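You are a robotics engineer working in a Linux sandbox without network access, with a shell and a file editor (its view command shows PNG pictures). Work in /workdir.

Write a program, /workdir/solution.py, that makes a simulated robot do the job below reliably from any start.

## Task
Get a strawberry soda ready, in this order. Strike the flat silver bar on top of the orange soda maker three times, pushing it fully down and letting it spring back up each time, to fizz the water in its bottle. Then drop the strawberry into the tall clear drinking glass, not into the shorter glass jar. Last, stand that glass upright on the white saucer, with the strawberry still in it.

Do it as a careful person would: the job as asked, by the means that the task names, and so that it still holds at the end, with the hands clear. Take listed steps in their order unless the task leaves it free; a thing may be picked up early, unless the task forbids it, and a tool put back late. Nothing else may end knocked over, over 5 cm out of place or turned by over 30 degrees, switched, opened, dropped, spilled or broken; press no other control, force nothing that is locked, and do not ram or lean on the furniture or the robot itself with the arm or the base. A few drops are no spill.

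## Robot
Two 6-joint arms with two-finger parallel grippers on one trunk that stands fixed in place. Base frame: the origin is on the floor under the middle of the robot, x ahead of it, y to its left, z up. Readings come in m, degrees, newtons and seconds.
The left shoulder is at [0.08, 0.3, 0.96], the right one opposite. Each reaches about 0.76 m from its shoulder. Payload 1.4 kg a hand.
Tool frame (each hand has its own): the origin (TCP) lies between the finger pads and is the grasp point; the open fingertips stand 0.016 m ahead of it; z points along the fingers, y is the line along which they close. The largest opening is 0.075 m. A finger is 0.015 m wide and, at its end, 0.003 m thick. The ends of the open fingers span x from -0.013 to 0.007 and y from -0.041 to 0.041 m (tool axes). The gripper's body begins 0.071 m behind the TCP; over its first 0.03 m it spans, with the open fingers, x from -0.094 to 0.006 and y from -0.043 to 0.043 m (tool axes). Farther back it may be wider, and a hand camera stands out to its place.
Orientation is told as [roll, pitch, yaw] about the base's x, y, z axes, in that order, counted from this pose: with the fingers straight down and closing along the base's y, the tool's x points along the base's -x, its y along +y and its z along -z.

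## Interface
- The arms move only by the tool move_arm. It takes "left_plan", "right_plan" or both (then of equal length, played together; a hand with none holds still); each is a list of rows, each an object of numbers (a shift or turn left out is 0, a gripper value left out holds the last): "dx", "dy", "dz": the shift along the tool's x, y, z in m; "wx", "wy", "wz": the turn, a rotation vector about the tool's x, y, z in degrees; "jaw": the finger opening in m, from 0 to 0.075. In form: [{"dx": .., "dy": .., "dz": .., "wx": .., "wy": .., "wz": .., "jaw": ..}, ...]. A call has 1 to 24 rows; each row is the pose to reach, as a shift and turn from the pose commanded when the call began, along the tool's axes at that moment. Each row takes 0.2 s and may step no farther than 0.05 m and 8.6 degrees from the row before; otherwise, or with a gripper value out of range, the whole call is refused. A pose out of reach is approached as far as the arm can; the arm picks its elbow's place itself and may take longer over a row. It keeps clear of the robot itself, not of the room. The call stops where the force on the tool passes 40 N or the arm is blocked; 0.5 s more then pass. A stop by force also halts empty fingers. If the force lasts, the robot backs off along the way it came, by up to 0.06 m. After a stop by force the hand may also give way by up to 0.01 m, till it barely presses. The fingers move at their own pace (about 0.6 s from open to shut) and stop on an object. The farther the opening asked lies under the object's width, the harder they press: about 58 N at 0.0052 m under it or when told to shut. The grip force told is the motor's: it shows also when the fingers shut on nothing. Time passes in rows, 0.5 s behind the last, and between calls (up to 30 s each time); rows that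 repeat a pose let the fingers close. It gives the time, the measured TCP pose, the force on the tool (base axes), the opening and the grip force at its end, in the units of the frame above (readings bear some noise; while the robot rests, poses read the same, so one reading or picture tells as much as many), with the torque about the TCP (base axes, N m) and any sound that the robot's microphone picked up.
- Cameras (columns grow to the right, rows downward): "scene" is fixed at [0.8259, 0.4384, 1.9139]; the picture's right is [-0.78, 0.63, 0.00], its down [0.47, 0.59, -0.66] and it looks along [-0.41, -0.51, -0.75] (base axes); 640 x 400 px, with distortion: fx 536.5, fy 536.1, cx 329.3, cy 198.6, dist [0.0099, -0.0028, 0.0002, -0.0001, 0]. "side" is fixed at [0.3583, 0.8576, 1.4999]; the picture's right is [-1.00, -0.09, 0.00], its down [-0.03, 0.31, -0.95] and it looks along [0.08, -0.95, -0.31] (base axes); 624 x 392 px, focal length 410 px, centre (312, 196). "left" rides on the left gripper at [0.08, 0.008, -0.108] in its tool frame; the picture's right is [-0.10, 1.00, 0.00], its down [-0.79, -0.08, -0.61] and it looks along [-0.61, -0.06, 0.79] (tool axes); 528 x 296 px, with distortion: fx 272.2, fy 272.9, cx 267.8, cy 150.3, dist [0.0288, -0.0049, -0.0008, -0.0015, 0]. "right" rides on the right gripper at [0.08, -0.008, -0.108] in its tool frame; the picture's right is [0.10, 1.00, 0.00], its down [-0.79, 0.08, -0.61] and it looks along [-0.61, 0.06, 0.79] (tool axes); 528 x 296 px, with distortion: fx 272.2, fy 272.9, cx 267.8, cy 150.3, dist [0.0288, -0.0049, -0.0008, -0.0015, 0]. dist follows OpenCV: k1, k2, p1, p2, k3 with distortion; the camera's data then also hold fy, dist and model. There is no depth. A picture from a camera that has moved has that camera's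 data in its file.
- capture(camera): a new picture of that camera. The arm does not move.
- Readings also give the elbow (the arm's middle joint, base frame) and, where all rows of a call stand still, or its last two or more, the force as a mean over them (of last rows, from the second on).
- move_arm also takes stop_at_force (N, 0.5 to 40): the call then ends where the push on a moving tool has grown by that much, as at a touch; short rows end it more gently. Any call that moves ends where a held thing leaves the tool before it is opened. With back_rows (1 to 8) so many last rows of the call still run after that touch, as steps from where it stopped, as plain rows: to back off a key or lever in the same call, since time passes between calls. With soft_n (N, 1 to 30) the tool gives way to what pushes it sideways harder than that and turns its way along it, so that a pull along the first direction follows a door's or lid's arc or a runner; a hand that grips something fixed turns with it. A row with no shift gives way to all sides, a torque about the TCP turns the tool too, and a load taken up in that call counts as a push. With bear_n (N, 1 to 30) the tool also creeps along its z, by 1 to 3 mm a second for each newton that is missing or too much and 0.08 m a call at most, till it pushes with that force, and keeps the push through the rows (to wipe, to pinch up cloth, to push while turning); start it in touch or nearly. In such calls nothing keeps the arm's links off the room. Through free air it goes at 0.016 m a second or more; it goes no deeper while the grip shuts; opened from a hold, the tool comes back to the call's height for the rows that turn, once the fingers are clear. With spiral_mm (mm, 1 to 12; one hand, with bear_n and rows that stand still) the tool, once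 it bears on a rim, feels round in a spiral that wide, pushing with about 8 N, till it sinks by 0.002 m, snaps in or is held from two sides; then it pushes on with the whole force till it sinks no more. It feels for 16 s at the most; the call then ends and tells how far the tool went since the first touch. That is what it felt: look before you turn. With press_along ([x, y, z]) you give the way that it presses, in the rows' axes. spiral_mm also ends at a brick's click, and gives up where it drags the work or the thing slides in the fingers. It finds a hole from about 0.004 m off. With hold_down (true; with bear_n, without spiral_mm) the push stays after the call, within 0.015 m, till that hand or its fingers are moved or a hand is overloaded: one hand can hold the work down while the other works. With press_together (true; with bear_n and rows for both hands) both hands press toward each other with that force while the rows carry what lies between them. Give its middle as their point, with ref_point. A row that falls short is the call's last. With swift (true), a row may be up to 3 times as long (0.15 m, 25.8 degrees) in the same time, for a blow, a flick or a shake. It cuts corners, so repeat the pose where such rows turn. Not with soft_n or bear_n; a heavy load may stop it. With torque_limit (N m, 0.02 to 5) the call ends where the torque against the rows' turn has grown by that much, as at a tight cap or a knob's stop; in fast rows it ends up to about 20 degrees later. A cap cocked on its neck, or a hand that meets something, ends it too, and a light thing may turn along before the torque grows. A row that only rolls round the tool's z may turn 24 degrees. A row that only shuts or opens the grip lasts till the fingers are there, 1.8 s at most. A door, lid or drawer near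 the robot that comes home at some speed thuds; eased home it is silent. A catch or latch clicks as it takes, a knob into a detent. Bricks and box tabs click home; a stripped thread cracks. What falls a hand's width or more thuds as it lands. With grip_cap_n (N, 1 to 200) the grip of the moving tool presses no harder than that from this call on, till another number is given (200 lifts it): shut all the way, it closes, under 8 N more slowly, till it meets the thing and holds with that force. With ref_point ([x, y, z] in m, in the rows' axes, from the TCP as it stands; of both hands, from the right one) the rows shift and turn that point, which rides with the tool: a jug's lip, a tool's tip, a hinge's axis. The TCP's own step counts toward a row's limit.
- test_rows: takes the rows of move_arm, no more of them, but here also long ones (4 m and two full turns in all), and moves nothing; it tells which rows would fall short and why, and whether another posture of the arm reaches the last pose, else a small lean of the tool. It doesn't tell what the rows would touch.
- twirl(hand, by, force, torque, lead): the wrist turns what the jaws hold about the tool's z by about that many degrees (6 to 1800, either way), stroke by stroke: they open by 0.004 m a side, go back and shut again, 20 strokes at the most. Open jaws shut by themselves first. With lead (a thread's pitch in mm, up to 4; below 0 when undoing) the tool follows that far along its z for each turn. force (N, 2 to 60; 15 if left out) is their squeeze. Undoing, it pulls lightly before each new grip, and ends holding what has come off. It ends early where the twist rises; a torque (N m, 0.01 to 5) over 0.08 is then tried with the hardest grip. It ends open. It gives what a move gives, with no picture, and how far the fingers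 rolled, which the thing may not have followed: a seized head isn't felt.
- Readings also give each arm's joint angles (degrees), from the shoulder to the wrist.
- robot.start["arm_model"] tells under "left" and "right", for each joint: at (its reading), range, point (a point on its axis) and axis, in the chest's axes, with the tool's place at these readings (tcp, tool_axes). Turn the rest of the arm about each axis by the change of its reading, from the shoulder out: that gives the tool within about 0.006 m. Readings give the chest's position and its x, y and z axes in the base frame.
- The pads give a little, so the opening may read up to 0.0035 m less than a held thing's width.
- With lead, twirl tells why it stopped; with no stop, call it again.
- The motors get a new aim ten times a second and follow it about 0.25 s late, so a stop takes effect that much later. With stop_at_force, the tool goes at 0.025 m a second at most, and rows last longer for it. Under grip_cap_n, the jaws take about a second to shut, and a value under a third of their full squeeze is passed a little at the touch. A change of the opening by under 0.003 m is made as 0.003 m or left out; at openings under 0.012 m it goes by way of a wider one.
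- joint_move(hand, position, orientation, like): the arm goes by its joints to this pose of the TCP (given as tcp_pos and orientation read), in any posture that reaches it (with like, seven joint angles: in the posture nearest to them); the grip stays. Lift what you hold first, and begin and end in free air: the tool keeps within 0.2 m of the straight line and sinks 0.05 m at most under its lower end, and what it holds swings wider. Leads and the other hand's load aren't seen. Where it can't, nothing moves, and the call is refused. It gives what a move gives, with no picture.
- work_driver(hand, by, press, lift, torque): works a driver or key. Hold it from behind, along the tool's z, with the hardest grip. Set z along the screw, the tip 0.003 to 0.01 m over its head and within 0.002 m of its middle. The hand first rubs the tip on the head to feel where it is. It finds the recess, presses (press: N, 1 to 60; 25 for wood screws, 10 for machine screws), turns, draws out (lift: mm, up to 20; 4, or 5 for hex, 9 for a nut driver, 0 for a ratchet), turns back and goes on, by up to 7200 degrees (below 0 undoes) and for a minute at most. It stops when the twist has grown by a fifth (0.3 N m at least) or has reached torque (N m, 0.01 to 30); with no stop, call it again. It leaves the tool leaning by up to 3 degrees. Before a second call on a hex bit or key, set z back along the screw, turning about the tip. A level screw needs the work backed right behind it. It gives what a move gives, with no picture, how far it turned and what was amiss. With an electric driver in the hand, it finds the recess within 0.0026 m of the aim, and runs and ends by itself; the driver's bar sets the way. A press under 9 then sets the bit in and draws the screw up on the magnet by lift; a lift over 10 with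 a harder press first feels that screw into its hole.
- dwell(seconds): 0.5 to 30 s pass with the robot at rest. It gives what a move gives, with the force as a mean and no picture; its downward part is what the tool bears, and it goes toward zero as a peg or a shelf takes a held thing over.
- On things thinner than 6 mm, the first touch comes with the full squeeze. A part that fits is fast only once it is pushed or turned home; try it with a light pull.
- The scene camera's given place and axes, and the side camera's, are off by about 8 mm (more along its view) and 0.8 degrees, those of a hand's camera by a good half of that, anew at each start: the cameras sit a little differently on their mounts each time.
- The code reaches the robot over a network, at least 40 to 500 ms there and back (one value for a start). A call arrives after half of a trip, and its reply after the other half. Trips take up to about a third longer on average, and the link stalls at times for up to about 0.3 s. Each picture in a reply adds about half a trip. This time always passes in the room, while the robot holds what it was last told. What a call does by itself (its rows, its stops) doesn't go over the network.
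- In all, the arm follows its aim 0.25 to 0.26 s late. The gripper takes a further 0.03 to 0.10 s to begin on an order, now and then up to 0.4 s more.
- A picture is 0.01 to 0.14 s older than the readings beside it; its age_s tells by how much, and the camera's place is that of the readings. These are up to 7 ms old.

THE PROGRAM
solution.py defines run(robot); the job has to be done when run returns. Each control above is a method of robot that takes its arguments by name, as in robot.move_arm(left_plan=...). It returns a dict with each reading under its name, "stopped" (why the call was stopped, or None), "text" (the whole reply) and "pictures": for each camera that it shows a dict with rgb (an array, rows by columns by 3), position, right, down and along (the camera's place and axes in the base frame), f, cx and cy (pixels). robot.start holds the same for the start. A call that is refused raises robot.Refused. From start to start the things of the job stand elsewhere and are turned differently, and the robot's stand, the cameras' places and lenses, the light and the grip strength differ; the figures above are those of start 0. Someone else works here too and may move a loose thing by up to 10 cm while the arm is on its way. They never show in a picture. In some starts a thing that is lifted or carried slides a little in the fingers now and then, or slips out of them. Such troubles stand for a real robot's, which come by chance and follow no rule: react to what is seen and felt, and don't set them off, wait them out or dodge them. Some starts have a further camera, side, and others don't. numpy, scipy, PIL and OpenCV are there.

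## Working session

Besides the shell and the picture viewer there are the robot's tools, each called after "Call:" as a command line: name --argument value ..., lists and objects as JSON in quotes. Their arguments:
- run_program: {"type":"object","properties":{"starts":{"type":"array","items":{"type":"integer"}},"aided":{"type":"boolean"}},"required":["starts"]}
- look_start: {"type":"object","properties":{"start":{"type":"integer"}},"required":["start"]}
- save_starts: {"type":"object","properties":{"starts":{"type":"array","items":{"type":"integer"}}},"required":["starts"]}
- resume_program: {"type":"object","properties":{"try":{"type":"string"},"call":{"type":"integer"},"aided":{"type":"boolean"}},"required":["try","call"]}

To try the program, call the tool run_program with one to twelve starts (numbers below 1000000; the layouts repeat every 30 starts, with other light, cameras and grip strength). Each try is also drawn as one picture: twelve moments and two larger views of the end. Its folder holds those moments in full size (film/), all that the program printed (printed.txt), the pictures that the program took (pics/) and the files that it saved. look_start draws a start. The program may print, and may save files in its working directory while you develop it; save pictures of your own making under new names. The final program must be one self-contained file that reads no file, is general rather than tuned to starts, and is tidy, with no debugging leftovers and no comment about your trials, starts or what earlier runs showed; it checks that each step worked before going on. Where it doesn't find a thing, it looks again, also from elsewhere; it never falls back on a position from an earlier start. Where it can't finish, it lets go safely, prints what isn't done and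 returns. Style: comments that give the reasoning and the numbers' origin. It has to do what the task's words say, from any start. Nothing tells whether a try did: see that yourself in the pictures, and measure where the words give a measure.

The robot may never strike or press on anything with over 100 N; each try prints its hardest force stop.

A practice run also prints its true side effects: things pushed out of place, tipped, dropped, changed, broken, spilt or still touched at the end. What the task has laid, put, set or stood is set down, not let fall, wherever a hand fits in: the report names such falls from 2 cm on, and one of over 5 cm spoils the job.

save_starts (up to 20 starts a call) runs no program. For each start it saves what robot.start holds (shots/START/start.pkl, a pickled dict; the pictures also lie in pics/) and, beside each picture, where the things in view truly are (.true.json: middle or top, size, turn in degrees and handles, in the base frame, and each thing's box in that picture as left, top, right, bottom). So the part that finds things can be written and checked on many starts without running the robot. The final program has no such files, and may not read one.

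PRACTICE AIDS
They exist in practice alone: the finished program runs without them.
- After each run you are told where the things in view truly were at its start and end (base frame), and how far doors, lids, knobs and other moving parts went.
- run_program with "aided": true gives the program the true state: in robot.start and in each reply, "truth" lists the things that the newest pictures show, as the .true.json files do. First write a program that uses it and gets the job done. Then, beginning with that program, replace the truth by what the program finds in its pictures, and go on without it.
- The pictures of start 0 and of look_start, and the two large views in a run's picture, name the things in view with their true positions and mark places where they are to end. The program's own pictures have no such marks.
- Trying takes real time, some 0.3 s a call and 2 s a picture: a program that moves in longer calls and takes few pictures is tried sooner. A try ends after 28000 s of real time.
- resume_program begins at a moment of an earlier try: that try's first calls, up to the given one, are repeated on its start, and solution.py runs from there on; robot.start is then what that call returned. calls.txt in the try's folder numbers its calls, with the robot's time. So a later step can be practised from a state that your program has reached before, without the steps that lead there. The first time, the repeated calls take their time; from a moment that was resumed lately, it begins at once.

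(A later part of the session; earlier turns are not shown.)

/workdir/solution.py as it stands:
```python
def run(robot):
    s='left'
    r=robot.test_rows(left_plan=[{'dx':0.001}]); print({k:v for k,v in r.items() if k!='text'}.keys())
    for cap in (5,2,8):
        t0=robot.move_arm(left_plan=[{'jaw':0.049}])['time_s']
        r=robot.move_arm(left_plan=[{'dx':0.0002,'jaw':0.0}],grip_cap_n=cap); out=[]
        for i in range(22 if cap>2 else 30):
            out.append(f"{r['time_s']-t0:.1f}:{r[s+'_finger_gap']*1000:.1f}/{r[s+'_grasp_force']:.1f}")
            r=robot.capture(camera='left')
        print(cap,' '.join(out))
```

```bash
cd /workdir/runs; for d in 03[4-9]_* 04[0-9]_* 050_*; do echo "== $d: $(grep -v '^\s*$' $d/solution.py | tail -9 | tr -s ' ' | tr '\n' ';' | cut -c1-330)"; cut -c1-260 $d/printed.txt | head -4; done 2>/dev/null | cut -c1-400
```

```text
== 034_start50:  s = 'left' if robot.start['left_tcp_pos'][2] < 0.95 else 'right'; def mv(jaw, n=1, **k):; r = robot.move_arm(**{s + '_plan': [{'jaw': jaw}] * n}, **k); return r; def f(r): return f"t{r['time_s']:.1f} g{r[s + '_finger_gap'] * 1000:.1f} F{r[s + '_grasp_force']:.1f}"; for cap, starts in ((4, (0.035, 0.04, 0.046, 0.05, 0.052, 0.054
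4 t131.3 g34.8 F0.1 | t132.8 g25.4 F2.7 | t133.9 g25.4 F2.6 | t136.1 g25.4 F3.3
4 t137.1 g40.4 F0.0 | t139.0 g24.2 F9.2 | t140.1 g24.2 F8.5 | t142.2 g24.2 F8.8
4 t143.6 g46.2 F0.1 | t145.9 g25.0 F4.1 | t147.0 g25.0 F4.8 | t149.1 g25.0 F4.1
4 t150.1 g50.0 F0.0 | t152.6 g25.4 F3.2 | t153.7 g25.4 F3.5 | t155.8 g25.4 F3.1
== 035_start50:  s = 'left' if robot.start['left_tcp_pos'][2] < 0.95 else 'right'; def mv(jaw, n=1, **k):; return robot.move_arm(**{s + '_plan': [{'jaw': jaw}] * n}, **k); def f(r): return f"t{r['time_s']:.1f} g{r[s + '_finger_gap'] * 1000:.1f} F{r[s + '_grasp_force']:.1f} " + str([l for l in r['text'].split('\n') if 'heard' in l] or ''); for j
0.027 t132.4 g26.8 F0.2  | t133.5 g26.8 F0.3 
0.026 t135.6 g26.0 F1.5  | t136.7 g26.0 F1.1 
0.025 t139.3 g24.0 F9.3  | t140.5 g24.0 F8.7 
0.024 t142.6 g24.8 F4.1  | t143.7 g24.8 F4.7 
== 036_start50:  j = 0.0295 + (k % 6) * 0.0005; while j > 0.015:; r = mv(j, grip_cap_n=4); out.append(f"{j*1000:.1f}:" + f(r)); if r[s + '_finger_gap'] > j + 0.0012: break; j -= 0.003; r = mv(0.0, grip_cap_n=4); out.append('0:' + f(r)); r = robot.dwell(seconds=0.5); out.append(f(r)); print(' | '.join(out)); mv(0.04);
29.5:g29.8 F0.1 | 26.5:g26.8 F0.2 | 23.5:g23.8 F11.4 | 20.5:g24.0 F6.6 | 0:g24.0 F6.2 | g24.0 F6.4
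30.0:g30.0 F0.0 | 27.0:g26.0 F0.3 | 24.0:g23.6 F10.1 | 21.0:g23.4 F6.3 | 0:g23.4 F6.3 | g23.4 F6.3
30.5:g31.4 F0.1 | 27.5:g27.4 F0.0 | 24.5:g24.6 F1.4 | 21.5:g22.0 F19.4 | 18.5:g22.8 F6.2 | 0:g22.8 F6.6 | g22.8 F6.1
31.0:g29.8 F0.0 | 28.0:g26.8 F0.0 | 25.0:g24.0 F1.2 | 22.0:g22.8 F5.5 | 19.0:g22.8 F5.6 | 0:g22.8 F6.1 | g22.8 F5.4
== 037_start52: def run(robot):; s = 'left' if robot.start['left_tcp_pos'][2] < 0.95 else 'right'; print(robot.start['text']); r = robot.dwell(seconds=0.5); print(r['text']);
time_s: 133.1
left_tcp_pos: [0.2633, 0.4431, 1.1116]
left_orientation: [1.1, -24.2, 34.2]
left_force: [0.6, -0.3, -0.2]
== 038_start52:  print(f(mv(0.0, grip_cap_n=4))); robot.capture(camera=s); print(f(robot.dwell(seconds=0.5))); robot.capture(camera=s); print(f(mv(0.05))); robot.capture(camera=s); r = robot.move_arm(**{s + '_plan': [{'dz': -0.04}, {'dz': -0.08}]}); print(f(robot.move_arm(**{s + '_plan': [{'jaw': 0}]}, grip_cap_n=200))); mv(0.05);
t133.1 g23.5 F12.4 [0.4907, -0.0356, 0.9084] [-0.2, -20.0, 2.1] [-9.4, -6.1, 0.0] [{'name': 'strawberry', 'centre': [0.499, -0.028, 0.906], 'size': [0.027, 0.027, 0.031], 'yaw': -40.0, 'tilt': 1, 'foot_top_z': [0.891, 0.922]}]
t134.2 g21.7 F4.9 [0.4918, -0.0356, 0.9077] [0.0, -20.2, 2.0] [-3.7, -1.0, 0.3] [{'name': 'strawberry', 'centre': [0.5, -0.027, 0.906], 'size': [0.027, 0.027, 0.031], 'yaw': -40.0, 'tilt': 1, 'foot_top_z': [0.89, 0.922]}]
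t135.2 g50.0 F0.1 [0.4911, -0.0357, 0.9065] [-0.1, -20.1, 2.1] [2.8, 1.6, 0.8] [{'name': 'strawberry', 'centre': [0.5, -0.028, 0.905], 'size': [0.027, 0.027, 0.031], 'yaw': -40.0, 'tilt': 0, 'foot_top_z': [0.89, 0.921]}]
t137.3 g0.0 F42.8 [0.4646, -0.0379, 0.981] [-0.1, -19.6, 2.1] [2.1, 2.2, 0.6] [{'name': 'strawberry', 'centre': [0.5, -0.028, 0.905], 'size': [0.027, 0.027, 0.031], 'yaw': -40.0, 'tilt': 0, 'foot_top_z': [0.89, 0.921]}]
== 039_start52:  def mv(jaw, n=1, **k):; return robot.move_arm(**{s + '_plan': [{'jaw': jaw}] * n}, **k); def f(r): return f"t{r['time_s']} g{r[s + '_finger_gap'] * 1000:.1f} F{r[s + '_grasp_force']:.1f} {r[s + '_tcp_pos']} {r[s + '_orientation']} {r[s + '_force']} " + str([t['centre'] for t in r.get('truth', []) if t['name'] == 'strawberry']);
t133.1 g25.4 F2.6 [0.4916, -0.0351, 0.9077] [0.0, -20.3, 2.0] [0.5, 0.7, 0.6] [[0.5, -0.028, 0.906]]
t134.2 g25.4 F2.8 [0.4916, -0.0351, 0.9077] [0.0, -20.3, 2.0] [1.3, 1.1, 0.7] [[0.5, -0.028, 0.906]]
t135.2 g50.4 F0.1 [0.4915, -0.0351, 0.9077] [0.0, -20.3, 2.0] [2.6, 1.6, 1.2] [[0.5, -0.028, 0.905]]
== 040_start52: def run(robot):; s = 'left' if robot.start['left_tcp_pos'][2] < 0.95 else 'right'; def mv(jaw, n=1, **k):; return robot.move_arm(**{s + '_plan': [{'jaw': jaw}] * n}, **k); def f(r): return f"t{r['time_s']} g{r[s + '_finger_gap'] * 1000:.1f} F{r[s + '_grasp_force']:.1f}"; for k in range(16):; print(f(mv(0.021, grip_cap_n=4)), '|'
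t133.1 g23.5 F12.4 | t134.3 g22.0 F6.2 | t135.3 g50.0 F0.1
t137.8 g22.8 F3.9 | t138.6 g22.8 F4.1 | t139.5 g49.8 F0.1
t141.9 g22.6 F4.6 | t142.6 g22.7 F5.6 | t143.6 g49.7 F0.1
t145.9 g22.6 F5.5 | t146.7 g22.6 F5.4 | t147.6 g49.6 F0.1
== 041_start52:  def f(r): return f"g{r[s + '_finger_gap'] * 1000:.1f} F{r[s + '_grasp_force']:.1f}"; for k in range(24):; out = []; for j in (0.033, 0.030, 0.027, 0.024, 0.021):; r = mv(j - (0.033 - j) / 30); out.append(f(r)); if r[s + '_grasp_force'] > 2: break; r = robot.dwell(seconds=0.5); print(' | '.join(out), '>', f(r), r['time_s']); mv(
g33.0 F0.0 | g30.0 F0.1 | g27.0 F0.0 | g24.0 F0.0 | g21.0 F0.0 > g21.0 F1.0 138.0
g33.0 F0.1 | g30.0 F0.1 | g27.0 F0.1 | g24.0 F0.2 | g21.0 F0.5 > g21.0 F0.2 144.5
g33.0 F0.0 | g30.0 F0.0 | g27.0 F0.2 | g24.0 F0.0 | g21.1 F0.0 > g21.1 F0.1 152.0
g33.1 F0.0 | g30.1 F0.0 | g27.1 F0.0 | g24.1 F0.0 | g21.1 F0.0 > g21.1 F0.1 160.0
== 042_start52:  s = 'left' if robot.start['left_tcp_pos'][2] < 0.95 else 'right'; def mv(jaw, n=1, **k):; return robot.move_arm(**{s + '_plan': [{'jaw': jaw}] * n}, **k); def width():; p = robot.capture(camera=s)['pictures'][s]['rgb'].astype(float)[100:190, 220:310]; return ((p[..., 0] + 8) / (p[..., 1] + 8) > 1.6).sum(1).max(); def f(r): retu
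0.033 t131.7 g33.0 F0.0 [0.4914, -0.035, 0.9094] w45
0.0299 t133.0 g30.0 F0.1 [0.4916, -0.035, 0.9074] w45
0.0268 t133.8 g27.0 F0.1 [0.4906, -0.0356, 0.9075] w45
0.0237 t135.2 g24.2 F6.7 [0.4907, -0.0357, 0.9076] w45
== 043_start52:  def mv(jaw, n=1, **k):; return robot.move_arm(**{s + '_plan': [{'jaw': jaw}] * n}, **k); def f(r): return f"t{r['time_s']} g{r[s + '_finger_gap'] * 1000:.1f} F{r[s + '_grasp_force']:.1f} {r[s + '_tcp_pos']} {r[s + '_orientation']} {r[s + '_force']} {r.get(s + '_mean force')} {r[s + '_joint angles']}"; print(f(robot.start)); for
t130.7 g50.0 F0.1 [0.4917, -0.0351, 0.9076] [0.1, -20.4, 2.0] [-5.1, -2.2, -2.1] None [32.5, 48.3, 0.0, 52.3, 61.6, 100.1, 28.9]
t131.4 g50.0 F0.1 [0.4917, -0.0351, 0.9076] [0.1, -20.4, 2.0] [-4.6, -2.3, -1.2] [-3.94, -2.92, -1.49] [32.5, 48.3, 0.0, 52.3, 61.6, 100.1, 28.9]
t132.2 g50.0 F0.1 [0.4917, -0.0351, 0.9076] [0.1, -20.4, 2.0] [-4.4, -2.8, -1.0] [-4.39, -2.58, -1.15] [32.5, 48.3, 0.0, 52.3, 61.6, 100.1, 28.9]
t132.9 g50.0 F0.1 [0.4918, -0.0351, 0.9076] [0.1, -20.4, 2.0] [-4.8, -2.7, -0.4] [-4.05, -2.74, -1.37] [32.5, 48.3, 0.0, 52.3, 61.6, 100.1, 28.9]
== 044_start52:  return robot.move_arm(**{s + '_plan': [{'jaw': jaw}] * n}, **k); p0 = np.array(robot.start[s + '_tcp_pos']); t = [robot.start['time_s']]; def f(r):; dt = r['time_s'] - t[0]; t[0] = r['time_s']; v = np.linalg.norm(np.array(r[s + '_force']) - r.get(s + '_mean force', np.nan)); return f"{dt:.1f} g{r[s + '_finger_gap'] * 1000:.1f} 
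3.6 g25.4 F2.8 [0, 0, 0] v3 | 1.0 g25.4 F3.0 [0, 0, 0] v1 | 1.0 g50.4 F0.1 [0, 0, 0] v2
2.3 g23.8 F11.3 [0, 0, 0] v1 | 1.1 g22.6 F6.6 [0, 0, 0] v1 | 0.9 g49.4 F0.2 [0, 0, 0] v1
2.6 g22.6 F5.3 [0, 0, 0] v2 | 1.0 g22.6 F6.0 [0, 0, 0] v2 | 1.0 g49.6 F0.1 [0, 0, 0] v0
2.5 g22.7 F5.8 [0, 0, 0] v1 | 1.1 g22.7 F6.5 [0, 0, 0] v1 | 0.9 g49.7 F0.0 [0, 0, 0] v1
== 045_start52:  def f(r):; dt = r['time_s'] - t[0]; t[0] = r['time_s']; return f"{dt:.1f} {r[s + '_finger_gap'] * 1000:.1f}/{r[s + '_grasp_force']:.1f}"; for cap in (1, 2):; print('cap', cap); for k in range(30):; a = f(mv(0.0, grip_cap_n=cap)); b = f(robot.dwell(seconds=2))[4:]; c = f(mv(0.05 - 0.0002 * (k % 10) if k > 9 else 0.05))[4:8]; pri
cap 1
2.4 25.4/1.8 25.4/2.6 | 50.4 > 2.4 25.7/2.0 25.7/2.6 | 49.7 > 2.4 26.0/1.8 26.0/1.7 | 50.0
2.4 25.4/2.4 25.4/2.9 | 50.5 > 2.3 25.8/1.9 25.8/2.4 | 49.8 > 2.2 26.0/1.6 26.0/1.6 | 50.0
2.3 25.4/2.5 25.4/2.6 | 50.5 > 2.6 23.8/17.5 22.9/5.6 | 49.9 > 3.1 22.4/7.2 22.7/5.6 | 49.7
== 046_start52:  dt = r['time_s'] - t[0]; t[0] = r['time_s']; return f"{dt:.1f} {r[s + '_finger_gap'] * 1000:.1f}/{r[s + '_grasp_force']:.1f}"; for cap in (6,):; print('cap', cap); for k in range(45):; a = f(mv(0.0, grip_cap_n=cap)); b = f(robot.dwell(seconds=1))[4:]; d = f(mv(0.075, grip_cap_n=200))[4:8]; c = f(mv(0.05))[4:8]; print(a, b, '|',
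cap 6
2.5 24.0/8.8 24.0/8.9 | 50.0 > 2.5 23.9/8.3 23.9/7.5 | 50.0 > 2.3 24.0/8.4 24.0/8.4 | 50.0
2.9 23.8/7.0 23.8/7.5 | 49.7 > 2.6 23.6/7.7 23.6/8.1 | 49.7 > 2.6 23.6/7.0 23.6/7.5 | 49.8
2.6 23.6/7.8 23.6/7.7 | 49.8 > 2.6 23.8/7.3 23.8/7.6 | 49.6 > 2.6 23.5/8.5 23.5/7.8 | 50.5
== 047_start52:  def f(r):; dt = r['time_s'] - t[0]; t[0] = r['time_s']; return f"{dt:.1f} {r[s + '_finger_gap'] * 1000:.1f}/{r[s + '_grasp_force']:.1f}"; cap = 5 if robot.start[s + '_tcp_pos'][0] > 0.47 else 6; print('cap', cap); for k in range(48):; a = mv(0.0, grip_cap_n=cap); fa = f(a); b = robot.dwell(seconds=1); fb = f(b)[4:]; f(mv(0.05 -
cap 5
2.4 23.9/8.7 | 2.4 23.5/12.2 23.3/5.9| 2.3 23.0/7.8 | 2.9 23.0/7.0 | 2.3 22.9/7.8 | 2.4 22.9/8.4 | 2.3 23.3/6.6 | 2.4 23.9/3.6 
2.5 23.8/4.4 | 2.6 23.5/4.5 | 2.5 23.4/5.1 | 2.4 23.4/5.8 | 2.3 23.2/7.6 | 2.4 23.8/3.4 | 2.3 23.5/4.6 | 2.6 23.4/5.0 
2.5 23.0/6.7 | 2.6 22.9/7.9 | 2.3 23.2/6.0 | 2.8 22.9/7.9 | 2.5 22.8/8.8 | 2.4 23.6/4.4 | 2.3 23.4/4.7 | 2.3 23.3/4.7 
== 048_start50:  def f(r):; dt = r['time_s'] - t[0]; t[0] = r['time_s']; return f"{dt:.1f} {r[s + '_finger_gap'] * 1000:.1f}/{r[s + '_grasp_force']:.1f}"; cap = 5 if robot.start[s + '_tcp_pos'][0] > 0.47 else 6; print('cap', cap); for k in range(48):; a = mv(0.0, grip_cap_n=cap); fa = f(a); b = robot.dwell(seconds=1); fb = f(b)[4:]; f(mv(0.05 -
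cap 6
2.6 24.0/9.7 | 2.6 24.0/9.7 | 2.4 24.0/10.0 | 2.4 24.8/4.9 | 2.4 24.6/4.9 | 2.4 24.6/5.1 | 2.4 24.6/5.5 | 3.1 21.8/16.3 
2.6 21.8/7.8 | 2.6 22.4/3.7 | 2.5 21.6/9.9 | 2.9 22.4/4.7 | 2.4 21.6/10.5 | 2.6 22.4/5.7 | 2.6 21.8/7.7 | 2.6 22.4/4.1 
2.6 22.4/5.4 | 2.6 21.6/9.8 | 2.5 21.6/10.1 | 2.6 22.0/7.0 | 2.7 22.0/6.4 | 2.4 22.0/6.6 | 2.6 21.8/7.6 | 2.6 21.8/8.7 
== 049_start52:  t = [robot.start['time_s']]; def f(r):; dt = r['time_s'] - t[0]; t[0] = r['time_s']; return f"{dt:.1f} {r[s + '_finger_gap'] * 1000:.1f}/{r[s + '_grasp_force']:.1f}"; for k in range(40):; f(mv(0.075, grip_cap_n=200)); c = f(mv(0.049))[4:8]; a = mv(0.0, grip_cap_n=5); fa = f(a); b = robot.dwell(seconds=1); fb = f(b)[4:]; print(c
49.0 2.3 24.7/4.3 | 49.0 2.3 24.7/4.0 | 49.0 2.3 25.0/5.5 | 49.0 2.3 25.0/5.5 | 49.0 2.3 25.0/4.5 | 49.0 2.3 25.0/5.6 | 49.0 2.3 25.0/4.9 | 49.0 2.3 23.5/11.8 
49.0 2.3 22.9/8.4 | 49.0 2.3 22.9/8.9 | 49.0 2.3 23.3/6.4 | 49.0 2.3 23.2/5.8 | 49.0 2.3 23.4/5.8 | 49.3 2.6 23.0/7.5 | 49.0 2.3 22.9/8.5 | 49.0 2.3 23.2/5.7 
49.0 2.3 22.9/9.0 | 48.5 2.6 23.2/6.7 | 49.0 2.3 23.2/5.6 | 49.0 2.6 22.8/7.9 | 49.0 2.4 23.3/5.4 | 49.0 2.4 23.2/5.9 | 49.0 2.4 23.2/6.0 | 49.0 2.4 23.2/5.9 
49.0 2.4 23.3/6.4 | 48.5 2.4 23.2/6.9 | 49.0 2.6 22.9/8.7 | 49.0 2.4 23.3/5.4 | 48.6 2.9 23.2/6.9 | 49.0 2.3 23.3/5.4 | 49.0 2.3 23.4/5.9 | 48.7 2.3 23.2/6.2 
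== 050_start50:  t = [robot.start['time_s']]; def f(r):; dt = r['time_s'] - t[0]; t[0] = r['time_s']; return f"{dt:.1f} {r[s + '_finger_gap'] * 1000:.1f}/{r[s + '_grasp_force']:.1f}"; for k in range(40):; f(mv(0.075, grip_cap_n=200)); c = f(mv(0.049))[4:8]; a = mv(0.0, grip_cap_n=5); fa = f(a); b = robot.dwell(seconds=1); fb = f(b)[4:]; print(c
48.8 2.2 25.2/3.1 | 49.6 2.4 25.2/3.8 | 48.8 2.4 24.6/5.5 | 48.8 2.4 24.6/6.0 | 49.0 2.2 24.0/9.1 | 49.0 2.5 24.8/4.8 | 48.8 2.5 24.6/5.4 | 49.0 2.4 24.8/4.4 
48.6 2.3 25.2/3.4 | 48.8 2.5 24.6/5.2 | 49.0 2.5 24.8/5.1 | 48.4 2.5 24.6/5.9 | 49.0 2.2 24.0/8.9 | 48.8 2.4 24.8/5.2 | 48.8 2.4 24.8/5.0 | 48.4 2.4 24.6/5.6 
49.0 2.8 23.6/13.9 23.4/6.6| 49.0 2.5 23.4/6.3 | 48.8 3.2 22.6/7.1 | 48.8 2.6 22.6/7.3 | 49.0 2.4 22.6/7.2 | 49.0 2.4 22.8/6.3 | 48.8 2.6 22.6/8.4 | 49.0 2.6 22.8/5.4 
48.8 2.7 22.4/7.5 | 49.0 2.7 22.6/7.3 | 49.0 2.6 22.4/7.6 | 48.4 2.7 22.4/8.9 | 48.6 2.5 22.8/6.0 | 48.8 2.7 22.6/7.0 | 49.0 2.6 22.4/7.3 | 49.0 2.6 22.4/7.5 
```

```bash
cd /workdir/dev && cat build.sh && wc -l p*.py && cat p0_head.py
```

```text
#!/bin/bash
# dev: with harness;  final: without
cd /workdir/dev
if [ "$1" = final ]; then cat p[0-9]_*.py | grep -v '#DEV' > ../solution.py; else cat p[0-9]_*.py devtail.py > ../solution.py; fi
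python3 -c "import ast;ast.parse(open('/workdir/solution.py').read())" && wc -l ../solution.py
   48 p0_head.py
  110 p1_vis.py
  282 p2_find.py
  244 p3_arm.py
  643 p4_job.py
 1327 total
"""Fizz the water, drop the strawberry into the glass, stand the glass on the saucer.

The fixed cameras only tell roughly where to look. The arms are soft and their readings are off
by up to a centimetre, so every touch is aimed from the camera on the hand that makes it.
Lengths are in m, in the base frame unless said otherwise.
"""
import contextlib
import itertools
from dataclasses import dataclass

import cv2
import numpy as np
from scipy.spatial.transform import Rotation

UP = np.array([0.0, 0.0, 1.0])

# Sizes of the kitchen and its things, as measured.
COUNTER = 0.89
GLASS_HEIGHT, GLASS_RADIUS, GLASS_FLOOR = 0.11, 0.036, 0.008
JAR_HEIGHT = 0.085
SAUCER_HEIGHT, SAUCER_RADIUS, SAUCER_FLOOR = 0.023, 0.07, 0.005
BERRY_RADIUS = 0.0135

# Where each arm's upright first axis meets the height of its shoulder.
BASES = {"left": np.array([0.06, 0.3, 0.96]), "right": np.array([0.06, -0.3, 0.96])}


def unit(vectors):
    return vectors / (np.linalg.norm(vectors, axis=-1, keepdims=True) + 1e-12)


def flat(vector):
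    return vector * [1.0, 1.0, 0.0]


def apart(a, b):
    """Distance as seen from above."""
    return np.linalg.norm(flat(a - b), axis=-1)


def spread_over(start, end, count):
    """A column of evenly spread values that keeps half a step off both ends."""
    return start + (end - start) * ((np.arange(count) + 0.5) / count)[:, None]


def in_working_area(places):
    """Ahead of the robot's stand, and no farther than a slanted hand reaches at the counter."""
    return (places[..., 0] > 0.25) & (np.minimum(*(apart(places, base) for base in BASES.values())) < 0.69)
```

```bash
cd /workdir/dev && cat p3_arm.py
```

```text
# ---------------------------------------------------------------------------------------------
# The arms. A hand's pose is (place of the TCP, tool axes as columns).
# ---------------------------------------------------------------------------------------------

FINGERS_DOWN = np.diag([-1.0, 1.0, -1.0])
CAMERA_AT = np.array([0.08, 0.0, -0.108])  # tool frame
TRAVEL_HEIGHT = 1.055                      # of the TCP: the fingertips pass 0.04 over the glass
WIDE_OPEN = 0.075

# From the robot's arm_model: first axis to shoulder, upper arm, forearm (set off from the elbow's
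# zero by BEND), the link between the wrist's pitch and yaw, and that yaw axis in the tool frame.
SHOULDER, UPPER_ARM, FOREARM, BEND, WRIST_LINK = 0.02, 0.264, 0.2522, np.radians(13.76), 0.074
WRIST_AT = np.array([-0.0438, 0.0, -0.1664])
# Joint ranges, less room for the corrections that come on top of a plan. The elbow's least angle
# keeps the arm from being stretched straight.
JOINTS_LOW = np.radians([-100, -70, 35, -83, -75, -108])
JOINTS_HIGH = np.radians([100, 105, 163, 83, 75, 108])

# One finger as the hand's camera sees it: (x, y beyond its inner face, z) in the tool frame.
FINGER_INNER = np.array([(-0.004, 0.0004, 0.016), (-0.013, -0.0012, 0.0), (-0.024, -0.0004, -0.0125),
                         (-0.035, 0.0012, -0.025), (-0.06, 0.0016, -0.04)])
FINGER_OUTER = np.array([(0.004, 0.0046, 0.015), (0.0045, 0.0066, 0.0), (0.005, 0.0122, -0.02),
                         (0.006, 0.0198, -0.04)])
FINGER_TIP = np.array([(0.003, 0.0, 0.016), (0.003, 0.003, 0.016)])
FINGER_ROOT = np.array([(x, y, -0.06) for x in (0.007, -0.08) for y in (0.0, 0.026)])


def toward(heading):
    return np.array([np.cos(np.radians(heading)), np.sin(np.radians(heading)), 0.0])


def attitude(heading, tilt):
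    """Tool axes with a level grip, the fingers raised by `tilt` degrees from down toward `heading`."""
    return Rotation.from_euler("ZY", [heading, -tilt], degrees=True).as_matrix() @ FINGERS_DOWN


def heading_and_tilt(axes):
    heading = np.degrees(np.arctan2(-axes[0, 1], axes[1, 1]))
    return heading, np.degrees(np.arctan2(axes[:, 2] @ toward(heading), -axes[2, 2]))


def turn_between(axes, other):
    """The rotation vector from one set of axes to another, in the former."""
    return Rotation.from_matrix(axes.T @ other).as_rotvec()


def straight(start, end, pace):
    """Poses on a straight line, at most `pace` apart and turning 190 degrees for each m of it."""
    turn = turn_between(start[1], end[1])
    count = int(np.ceil(max(np.linalg.norm(end[0] - start[0]), 0.3 * np.linalg.norm(turn), 1e-6) / pace))
    return [(start[0] + part * (end[0] - start[0]), start[1] @ Rotation.from_rotvec(part * turn).as_matrix())
            for part in np.arange(1, count + 1) / count]


def along(corners, count):
    """Evenly spaced points of a broken line."""
    way = np.r_[0, np.cumsum(np.linalg.norm(np.diff(corners, axis=0), axis=1))]
    return np.stack([np.interp(np.linspace(0, way[-1], count), way, column) for column in corners.T], 1)


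def on_fingers(points, gap):
    """Points of the one finger, placed on each of the two."""
    return [(points + [0, gap / 2, 0]) * [1, hand, 1] for hand in (1, -1)]


def hand_points(gap):
    """Points all over the hand, in the tool frame: fingers, body and wrist, camera on its stalk."""
    finger = np.vstack([along(FINGER_INNER, 9), along(FINGER_OUTER, 7), FINGER_ROOT])
    body = list(itertools.product(np.linspace(-0.094, 0.006, 6), np.linspace(-0.05, 0.05, 5), (-0.071, -0.1, -0.14)))
    stalk = along(np.array([(0.0, 0.0, -0.12), CAMERA_AT]), 5)
    return np.vstack([*on_fingers(finger, gap), body, stalk, block(CAMERA_AT - 0.02, CAMERA_AT + 0.02, 0.01)])


class Setback(Exception):
    """This attempt has failed; the step starts again from a fresh look."""


class Arm:
    """One arm. Its joints are soft, so it keeps apart what it was told (aim) and where it is."""

    def __init__(self, robot, side):
        self.robot, self.side, self.base = robot, side, BASES[side]
        self.outward = 1 if side == "left" else -1
        self.mount_error = np.zeros(3)  # where the camera sits, less where it is said to; tool frame
        self.load = None                # the name of what it holds
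        self.read(robot.start)
        self.aim = self.place, self.axes

    def read(self, reply):
        self.place = np.array(reply[self.side + "_tcp_pos"], float)
        self.axes = Rotation.from_euler("xyz", reply[self.side + "_orientation"], degrees=True).as_matrix() @ FINGERS_DOWN
        self.gap, self.squeeze = reply[self.side + "_finger_gap"], reply[self.side + "_grasp_force"]

    # Geometry

    def heading_to(self, place):
        return np.degrees(np.arctan2(place[1] - self.base[1], place[0] - self.base[0]))

    def joints(self, place, axes):
        """Joint angles for a pose, elbow up. Beyond reach, those of the stretched arm."""
        wrist, fingers = place + axes @ WRIST_AT - self.base, axes[:, 2]
        out = unit(flat(wrist))
        across = np.cross(UP, out)
        pitch = np.arctan2(fingers @ out, fingers[2]) % (2 * np.pi)
        link = np.sin(pitch) * out + np.cos(pitch) * UP
        ahead, above = wrist @ out - WRIST_LINK * np.sin(pitch) - SHOULDER, wrist[2] - WRIST_LINK * np.cos(pitch)
        elbow = np.arccos(np.clip((ahead ** 2 + above ** 2 - UPPER_ARM ** 2 - FOREARM ** 2)
                                  / (2 * UPPER_ARM * FOREARM), -1, 1))
        shoulder = np.arctan2(ahead, above) - np.arctan2(FOREARM * np.sin(elbow), UPPER_ARM + FOREARM * np.cos(elbow))
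        yaw = np.arcsin(np.clip(fingers @ across, -1, 1))
        unrolled = across * np.cos(yaw) - link * np.sin(yaw)
        roll = np.arctan2(np.cross(unrolled, axes[:, 1]) @ fingers, unrolled @ axes[:, 1])
        return np.array([np.arctan2(out[1], out[0]), shoulder, elbow + BEND, pitch - shoulder - elbow - BEND, yaw, roll])

    def pose_at(self, joints):
        swing, shoulder, elbow, wrist, yaw, roll = joints
        out = toward(np.degrees(swing))
        upper, fore, link = (np.sin(angle) * out + np.cos(angle) * UP
                             for angle in (shoulder, shoulder + elbow - BEND, shoulder + elbow + wrist))
        fingers = link * np.cos(yaw) + np.cross(UP, out) * np.sin(yaw)
        unrolled = np.cross(UP, out) * np.cos(yaw) - link * np.sin(yaw)
        closing = unrolled * np.cos(roll) + np.cross(fingers, unrolled) * np.sin(roll)
        axes = np.stack([np.cross(closing, fingers), closing, fingers], 1)
        return self.base + SHOULDER * out + UPPER_ARM * upper + FOREARM * fore + WRIST_LINK * link - axes @ WRIST_AT, axes

    def reaches(self, place, axes):
        joints = self.joints(place, axes)
        return bool(np.all((JOINTS_LOW < joints) & (joints < JOINTS_HIGH)))

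    def steepest(self, place, heading, least_tilt):
        """The pose here with the least tilt that is in reach (raised fingers reach farther), or None."""
        poses = ((place, attitude(heading, tilt)) for tilt in np.arange(least_tilt, 121, 5))
        return next((pose for pose in poses if self.reaches(*pose)), None)

    def over(self, place, axes):
        """The pose at travelling height straight above this one, or None."""
        heading, tilt = heading_and_tilt(axes)
        return (self.steepest(flat(place) + TRAVEL_HEIGHT * UP, heading, tilt)
                or self.steepest(flat(place) + TRAVEL_HEIGHT * UP, self.heading_to(place), 20))

    def drawn_in(self, heading):
        """A pose from which the arm can swing round clear of all that stands on the counter."""
        return self.base + 0.25 * toward(heading) + 0.15 * UP, attitude(heading, 25)

    # Moving

    def follow(self, poses, jaw=None, **options):
        """Aim at the poses in turn, and give the last reply. Only a blow may end in a stop."""
        for first in range(0, len(poses), 24):
            batch, (origin, axes) = poses[first:first + 24], self.aim
            rows = [dict(zip(("dx", "dy", "dz", "wx", "wy", "wz"),
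                             map(float, [*axes.T @ (place - origin), *np.degrees(turn_between(axes, turned))])),
                         **({} if jaw is None else {"jaw": float(jaw)})) for place, turned in batch]
            reply = self.robot.move_arm(**{self.side + "_plan": rows}, **options)
            self.read(reply)
            # After a stop, or a row that fell short, the robot aims at where the hand has got to.
            cut_short = reply["stopped"] or "out of reach" in reply["text"]
            self.aim = (self.place, self.axes) if cut_short else batch[-1]
            # Fingers that have lost their load shut further or go slack (they then read 0.3 N at most).
            if self.load and (self.gap < self.held_gap - 0.01 or self.squeeze < 0.5
                              or "left the tool" in (reply["stopped"] or "")):
                lost, self.load = self.load, None
                raise Setback(f"the {lost} slipped out of the fingers")
            if reply["stopped"] and not options.get("swift"):
                raise Setback(reply["stopped"])
        return reply

    def hang_free(self):
        """In free air a hand rests within 0.008 and 0.025 rad of its aim; any more is our error since a stop."""
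        turn = Rotation.from_rotvec(np.clip(turn_between(self.axes, self.aim[1]), -0.025, 0.025))
        self.aim = self.place + np.clip(self.aim[0] - self.place, -0.008, 0.008), self.axes @ turn.as_matrix()

    def line(self, place, axes, pace=0.03, **options):
        return self.follow(straight(self.aim, (place, axes), pace), **options)

    def swing(self, place, axes, pace=0.04, **options):
        """Go by even turns of the joints: unlike a straight line, that never leaves the arm's reach."""
        start, end = self.joints(*self.aim), self.joints(place, axes)
        for count in itertools.count(1):
            poses = [self.aim] + [self.pose_at(joints) for joints in np.linspace(start, end, count + 1)[1:]]
            if all(len(straight(a, b, pace)) == 1 for a, b in zip(poses, poses[1:])):
                return self.follow(poses[1:], **options)

    def glide(self, place, axes, **options):
        """Go straight, which keeps the height and stays over the counter, if all the way is in reach."""
        in_reach = all(self.reaches(*pose) for pose in straight(self.aim, (place, axes), 0.03))
        return (self.line if in_reach else self.swing)(place, axes, **options)

    def shift(self, place, axes=None, pace=0.02, **options):
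        """Move the aim by what the hand lacks to this pose, which makes up for its sag."""
        turned = self.aim[1] if axes is None else axes @ self.axes.T @ self.aim[1]
        return self.line(self.aim[0] + place - self.place, turned, pace, **options)

    def settle(self, place, axes=None, within=0.002):
        """Shift till the hand is there. Friction swallows small moves, but a turn back may go twice too far."""
        lack = np.zeros(3)
        for _ in range(6):
            before, lack = lack, place - self.place
            if np.linalg.norm(lack) > within:
                self.shift(self.place + (lack / 2 if lack @ before < 0 else lack), axes)

    def grip(self, name, force, least, most):
        """Shut the fingers on a thing whose width is between `least` and `most`."""
        self.follow([self.aim], 0.0, grip_cap_n=force)
        note(name, 'gap', self.gap)  #DEV
        if not least < self.gap < most:
            raise Setback(f"the fingers missed the {name}")
        self.load, self.held_gap = name, self.gap

    def release(self, jaw):
        self.load = None
        self.follow([self.aim], jaw)

    # Seeing

    def snapshot(self):
        return self.robot.capture(camera=self.side)["pictures"][self.side], self.place, self.axes, self.gap

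    def view(self, picture, place, axes, gap):
        picture = {**picture, "position": picture["position"] + axes @ self.mount_error}
        view = View(picture, doubt=0.055)  # the hand is turned 2 to 6 degrees off its reading
        for finger in on_fingers(np.vstack([FINGER_INNER, FINGER_OUTER, FINGER_ROOT]), gap):
            view.hide(place + finger @ axes.T)
        return view

    def look(self):
        return self.view(*self.snapshot())

    def calibrate(self, snapshots):
        """Find where the camera sits on the hand, from the edges of the dark fingers."""
        views = [(View(picture), *rest) for picture, *rest in snapshots]
        edges = ((along(FINGER_INNER, 16), (0, 1, 0)), (along(FINGER_OUTER, 20), (0, -1, 0)),
                 (along(FINGER_TIP, 3), (0, 0, -1)))

        def score(errors, width):
            steps = [view.step("light", view.edge(place + (points - errors[:, None]) @ axes.T,
                                                  axes @ (np.array(inward) * [1, hand, 1])), width)
                     for view, place, axes, gap in views for curve, inward in edges
                     for hand, points in zip((1, -1), on_fingers(curve, gap))]
            return np.tanh(-np.nan_to_num(np.hstack(steps)) / 0.8).mean(1)

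        self.mount_error = refine(score, [np.zeros(3)], [0.006] * 3, [8, 4, 2, 1.5])[0]
```

```bash
cd /workdir/dev && sed -n 1,330p p4_job.py
```

```text
# ---------------------------------------------------------------------------------------------
# The job
# ---------------------------------------------------------------------------------------------

class Unfinished(Exception):
    """The job can't be taken further."""


MAKER, BERRY, GLASS, SAUCER = "soda maker", "strawberry", "glass", "saucer"
FINDERS = {MAKER: find_makers, BERRY: find_berries, GLASS: find_glasses, SAUCER: find_saucers}
ENOUGH = {MAKER: 0.55, BERRY: 0.5, GLASS: 0.37, SAUCER: 0.4}  # the least scores that count as seen
SIZES = {GLASS: (GLASS_RADIUS, GLASS_HEIGHT), SAUCER: (SAUCER_RADIUS, SAUCER_HEIGHT)}
COUNTER_MIDDLE = np.array([0.5, 0.0, COUNTER])
NUDGED = 0.14  # how far from its last place a thing is sought: someone's 0.1 m, and our own error

BERRY_JAW = 0.049                           # leaves 0.011 a side
BERRY_PAD = np.array([-0.001, 0.0, 0.008])  # the spot of the pads that takes the berry; tool frame
BERRY_WAIST = 0.013                         # its height then, which leaves the tips 0.004 off the counter
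GLASS_WAIST = 0.062  # over the glass's centre of weight, and the gripper's body clears the rim by 0.012
CARRY_LIFT = SAUCER_HEIGHT + 0.015  # clears the saucer, yet a glass that slides right down is still held


@dataclass
class Hold:
    """How the glass sits in the hand."""
    foot: np.ndarray     # its foot, in the tool frame
    tilt: float          # the hand's tilt that keeps it upright
    berry: float = None  # how high over the foot the top of the berry in it was first seen
    slid: float = 0.0
    setbacks: int = 0

    def pose(self, place, heading):
        """The hand's pose that has the glass upright with its foot at this place."""
        axes = attitude(heading, self.tilt)
        return place - axes @ self.foot, axes

    def watch(self, arm):
        """Follow the glass as it slides. That hardly shows on the glass, but well on the berry in it."""
        view, foot = arm.look(), arm.place + arm.axes @ self.foot
        ray = over_berry(view)
        level = view.eye[2] + apart(view.eye, foot) * ray[2] / np.linalg.norm(flat(ray)) - foot[2]
        if self.berry is None:
            self.berry = level
        self.foot = self.foot + (level - self.berry) * UP @ arm.axes
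        note('watch', level - self.berry, self.foot, arm.gap, view=view, found=[])  #DEV
        self.slid += self.berry - level
        # Held near its rim, the glass hangs askew by up to 12 degrees; so it is put down and gripped anew.
        if self.slid > 0.01:
            self.slid = 0.0
            raise Setback("the glass has slid in the fingers")


class Job:
    def __init__(self, robot):
        self.robot = robot
        self.arms = [Arm(robot, side) for side in BASES]
        self.working = None  # the arm that is out; the other is parked
        self.places = {}     # where each thing was last seen
        self.sought = set(FINDERS)  # the things that are yet to be found, or found again
        self.leads = {}      # where the last survey puts those
        self.surveys = 0
        self.swerve = 0      # degrees by which the hand heads off the straight way to a thing
        self.strikes = 0
        self.misses = []     # the headings from which the berry, as it lies now, has been missed
        self.handled = False  # whether the fingers have been at the berry
        self.berry_in = False
        self.at_glass = False  # whether the working hand's fingers are at or round the glass
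        self.hold = None

    # Getting about

    def rise(self, arm):
        for _ in range(2):
            if arm.place[2] < TRAVEL_HEIGHT - 0.025:
                arm.line(*(arm.over(arm.place, arm.axes) or arm.drawn_in(arm.heading_to(arm.place))))
            arm.hang_free()

    def park(self):
        arm = self.working
        self.rise(arm)
        arm.swing(*arm.drawn_in(arm.heading_to(arm.place)))
        arm.swing(*arm.drawn_in(35 * arm.outward))
        self.working = None

    def travel(self, arm, place, axes, jaw=WIDE_OPEN):
        """Take a hand to a pose at travelling height or above."""
        if self.working not in (None, arm):
            self.park()
        self.working = arm
        self.rise(arm)
        here, there = arm.heading_to(arm.place), arm.heading_to(place)
        if max(arm.place[2], place[2]) > TRAVEL_HEIGHT + 0.1:  # to or from the bar
            arm.swing(*arm.drawn_in(here))
            arm.swing(*arm.drawn_in(there))
        arm.glide(place, axes, jaw=None if arm.load else jaw)

    def nearest(self, place):
        return min(self.arms, key=lambda arm: apart(arm.base, place))

    def clearance(self, arm, poses, gap, foot, *others):
        """The least room between the hand at these poses and the appliances, its own arm or these things.

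        The counter is taken to be level with the foot that the poses aim at, as that errs with them.
        """
        maker = self.places[MAKER]
        # Upright cylinders, as (place, radius, height over the counter): the soda maker's plate, bottle
        # and column, its neighbours in the row of appliances, and the arm's own post.
        around = [(maker + [-0.05, 0, 0], 0.095, 0.02), (maker + [-0.05, 0, 0], 0.055, 0.365),
                  (maker + [0.06, 0, 0], 0.06, 0.365), (maker + [0, 0.35, 0], 0.15, 0.365),
                  (maker + [0, -0.35, 0], 0.15, 0.365), (arm.base, 0.05, 0.35)]
        around += [(self.places[name], *SIZES[name]) for name in others]
        points = np.vstack([place + hand_points(gap) @ axes.T for place, axes in poses])
        return min(np.maximum(apart(points, place) - radius, points[:, 2] - foot[2] - height).min()
                   for place, radius, height in around)

    def free_spots(self, *others):
        """Places clear of these things and as far out as glass and saucer, from the middle outward."""
        ahead = (self.places[GLASS][0] + self.places[SAUCER][0]) / 2
        spots = (np.array([ahead, aside, COUNTER]) for aside in sorted(np.arange(-0.3, 0.31, 0.02), key=abs))
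        return [spot for spot in spots if all(apart(spot, self.places[name]) > 0.13 for name in others)]

    # Looking

    def survey(self):
        """Sweep the counter with each hand's camera, and list where the things may be."""
        views = []
        for arm in self.arms:
            snapshots = []
            for heading in ((10, -20, -45), (25, -5, -33))[self.surveys % 2]:
                self.travel(arm, *arm.drawn_in(heading * arm.outward))
                snapshots.append(arm.snapshot())
            # Each pose of the arms hides another part of the counter from the fixed cameras.
            views += [View(self.robot.capture(camera=camera)["pictures"][camera])
                      for camera in ("scene", "side") if camera in self.robot.start["pictures"]]
            if not self.surveys:
                arm.calibrate(snapshots)
            views += [arm.view(*snapshot) for snapshot in snapshots]
        self.surveys += 1
        for view in views: note('survey', view=view, found=[])  #DEV
        for name in self.sought:
            seen = [sighting for view in views for sighting in FINDERS[name](view, COUNTER_MIDDLE, 0.6)
                    if sighting.score > ENOUGH[name] and self.may_be(name, view, sighting)]
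            self.leads[name] = self.agree(seen, ENOUGH[name])
        note('leads', self.leads)  #DEV

    def in_front(self, name, place):
        """Loose things stand before the row of appliances, whose jugs and bottles look much like the glass."""
        return name == MAKER or MAKER in self.sought or place[0] < self.places[MAKER][0] - 0.12

    def may_be(self, name, view, sighting):
        """Rule out look-alikes. A glass that is seen again where it just was needn't be told from the jar."""
        return self.in_front(name, sighting.place) and not (name == GLASS and name in self.sought
                                                            and is_jar(view, sighting))

    @staticmethod
    def agree(sightings, enough):
        """Places that the sightings point to, those with the most support first."""
        places = np.array([sighting.place for sighting in sightings]).reshape(-1, 3)
        weights = np.array([max(sighting.score - enough, 0) ** 2 for sighting in sightings])
        close = apart(places[:, None], places[None]) < 0.06
        leads = []
        while weights.any() and len(leads) < 3:
            members = close[np.argmax(close @ weights)]
            leads.append(flat(np.average(places, 0, weights * members)) + COUNTER * UP)
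            weights[members] = 0
        return leads

    def vantage(self, arm, name, place):
        """A pose whose camera has the thing whole in view, between and just under the fingertips."""
        heading = arm.heading_to(place) + self.swerve
        if name == MAKER:
            return arm.steepest(place + BAR_END - 0.24 * toward(heading) - 0.04 * UP, heading, 50) or arm.drawn_in(heading)
        middle, off_fingers = (GLASS_HEIGHT / 2, 24 if arm.load else 28) if name == GLASS else (0.015, 23)
        for tilt in range(15, 56, 5):
            axes = attitude(heading, tilt)
            camera = axes @ CAMERA_AT
            back = (TRAVEL_HEIGHT + camera[2] - COUNTER - middle) * np.tan(np.radians(tilt + off_fingers))
            pose = flat(place - camera) - back * toward(heading) + TRAVEL_HEIGHT * UP, axes
            if arm.reaches(*pose):
                return pose
        return arm.drawn_in(heading)

    def spot(self, view, name, near, reach=NUDGED):
        """The thing in this picture, or None. Its place is kept."""
        found = [sighting for sighting in FINDERS[name](view, near, reach) if self.may_be(name, view, sighting)]
        note(name, [(s.place.round(3).tolist(), round(s.score, 2), round(s.share, 2)) for s in found[:2]], view=view, found=found)  #DEV
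        found = rescue(view, name, near, reach, found)  #DEV
        if not found or found[0].score < ENOUGH[name] * max(found[0].share, 0.45):
            # What lies behind a clear or white thing may hide it, so the next look is from elsewhere.
            self.swerve = {0: 20, 20: -20, -20: 0}[self.swerve]
            return None
        self.places[name] = found[0].place
        self.sought.discard(name)
        return found[0]

    def expect(self, view, name, near, within):
        """The thing, which has to be where the move that is under way was planned for."""
        seen = self.spot(view, name, near)
        if not seen or apart(seen.place, near) > within:
            raise Setback(f"the {name} isn't where it was")
        return seen

    def guesses(self, name):
        """Where to look for a thing: at its last place, then where one survey after another points."""
        last = self.places.get(name)
        if last is not None:
            yield last
            yield last - 0.08 * unit(flat(last - self.nearest(last).base))  # it may lie under the hand
        for _ in range(2):
            self.sought.add(name)
            if name not in self.leads:
                self.survey()
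            for lead in self.leads.pop(name):
                self.sought.add(name)
                if self.in_front(name, lead):
                    yield lead

    def inspect(self, name, arm=None):
        """Go and see the thing from close by. Gives its sighting and the view."""
        for guess in self.guesses(name):
            for _ in range(3):
                looker = arm or self.nearest(guess)
                self.travel(looker, *self.vantage(looker, name, guess))
                view = looker.look()
                seen = self.spot(view, name, guess)
                if not seen:
                    break
                if apart(seen.place, guess) < 0.035:
                    return seen, view
                guess = seen.place
        raise Unfinished(f"the {name} is nowhere to be seen")

    def get_ready(self):
        for arm in self.arms:
            # The hands may hang in front of the counter's edge, so first straight up.
            arm.line(flat(arm.place) - [0.005, 0, 0] + max(arm.place[2], 1.01) * UP, attitude(0, 5))
            self.working = arm
            self.park()
        for name in (MAKER, SAUCER, BERRY, GLASS):
            self.inspect(name)
        return True

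    # Fizzing

    def fizz(self):
        maker, _ = self.inspect(MAKER)
        arm, heading = self.working, self.working.heading_to(maker.point(BAR_END))
        # A second look from just before the bar, where the hand's wrong tilt hardly matters.
        before = arm.steepest(maker.point(BAR_END) - 0.1 * toward(heading) - 0.015 * UP, heading, 65)
        if before is None:
            raise Unfinished("the bar is out of reach")
        arm.swing(*before, jaw=0.05)
        bar = self.expect(arm.look(), MAKER, maker.place, 0.06).point(BAR_END)
        # The fingers point a little up, so that their flat undersides meet the bar at its very end.
        # They start 0.048 over it, for which the sagging arm is aimed 0.01 higher, and they
        # overlap it by 0.034, or by less if the arm is too short.
        for beyond in (0.008, 0.002, -0.004):
            raised = arm.steepest(bar + beyond * toward(heading) + 0.058 * UP, heading, 100)
            if raised and heading_and_tilt(raised[1])[1] < 118:
                break
        if raised is None:
            raise Unfinished("the bar is out of reach")
        note('beyond', beyond)  #DEV
        # Nearly shut, so that the bar can't pass between them.
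        arm.swing(bar - 0.07 * toward(heading) + 0.033 * UP, attitude(heading, 90), jaw=0.02)
        try:
            while self.strikes < 3:
                self.strike(arm, raised[0] - 0.01 * UP, raised[1])
        finally:
            arm.line(arm.place - 0.08 * toward(heading), attitude(heading, 90))
        return True

    def strike(self, arm, place, axes):
        """One blow, from this pose down to the bar's stop and up again."""
        heading, tilt = heading_and_tilt(axes)
        arm.hang_free()
        # Coming in from before the bar makes sure that it has been free to spring right up.
        arm.line(place - 0.05 * toward(heading), axes)
        arm.shift(place, pace=0.03)
        arm.settle(place, within=0.008)
        note('up', arm.place - place, 'lever', lever())  #DEV
        # The bar clicks halfway, and stops 0.02 down, where it needs some 5 N. The soft arm gives that
        # only when held back by up to 0.07, while it yields backward and its wrist by 12 degrees.
        # So it is aimed 0.09 past the stop, and it is no mishap if it then calls itself blocked.
        # Three rows make 0.25 m/s; a faster hand meets the stop with over 40 N.
        down = arm.aim[0] - 0.15 * UP + 0.012 * toward(heading), attitude(heading, tilt - 12)
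        replies = [arm.follow(straight(arm.aim, down, 0.055), swift=True)]
        note('strike', tilt, arm.place - place, 'lever', lever())  #DEV
        if arm.place[2] < place[2] - 0.095:
            raise Setback("the fingers went past the bar")
        if not replies[0]["stopped"] and arm.place[2] < down[0][2] + 0.085:
            replies.append(arm.follow([(flat(down[0]) + (arm.place[2] - 0.09) * UP, down[1])], swift=True))
            note('deeper', arm.place - place, 'lever', lever())  #DEV
        clicked = any("click" in reply["text"] for reply in replies)
        self.strikes += clicked
        arm.line(place + 0.01 * UP, axes, pace=0.045)
        if not clicked:
            raise Setback("the bar didn't click")

    # The strawberry

    def plan_berry_grip(self, arms, berry):
        """The best (arm, gripping pose, pose just before it) that keeps the hand off the other things."""
        others = [GLASS, SAUCER] if apart(berry, self.places[SAUCER]) > SAUCER_RADIUS else [GLASS]
        best, least = None, np.inf
        # Tilted by over 45 degrees, the hand's camera would be down on the counter.
        for arm, swerve, tilt in itertools.product(arms, range(-105, 106, 15), range(0, 46, 5)):
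            heading = arm.heading_to(berry) + swerve
            axes = attitude(heading, tilt)
            grip = berry + BERRY_WAIST * UP - axes @ BERRY_PAD, axes
            before = grip[0] - 0.04 * axes[:, 2], axes
            cost = (abs(swerve) / 90 + abs(tilt - 20) / 30 + 5 * max(apart(arm.base, self.places[GLASS]) - 0.5, 0)
                    + sum(1.5 * max(np.cos(np.radians(2 * (heading - miss))), 0) for miss in self.misses))
            if cost > least or not (arm.reaches(*grip) and arm.reaches(*before) and arm.over(*before)):
                continue
            way = [grip, *straight(grip, before, 0.02), *straight(before, arm.over(*before), 0.03)]
            room = self.clearance(arm, way, BERRY_JAW, berry, *others)
            cost += 100 * max(0.025 - room, 0)
            if room > 0.002 and cost < least:
                best, least = (arm, grip, before), cost
        return best

    @staticmethod
    def straddle(arm, goal, sag):
        """Lower the open fingers round the berry, and end with their tips just clear of the counter."""
        # Straight down for the last bit, as tips that meet the counter while going forward wedge.
        arm.settle(goal + 0.012 * UP, within=0.003)
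        # In free air the aim sinks up to 0.007 more than the hand does; beyond that, the tips have touched.
```

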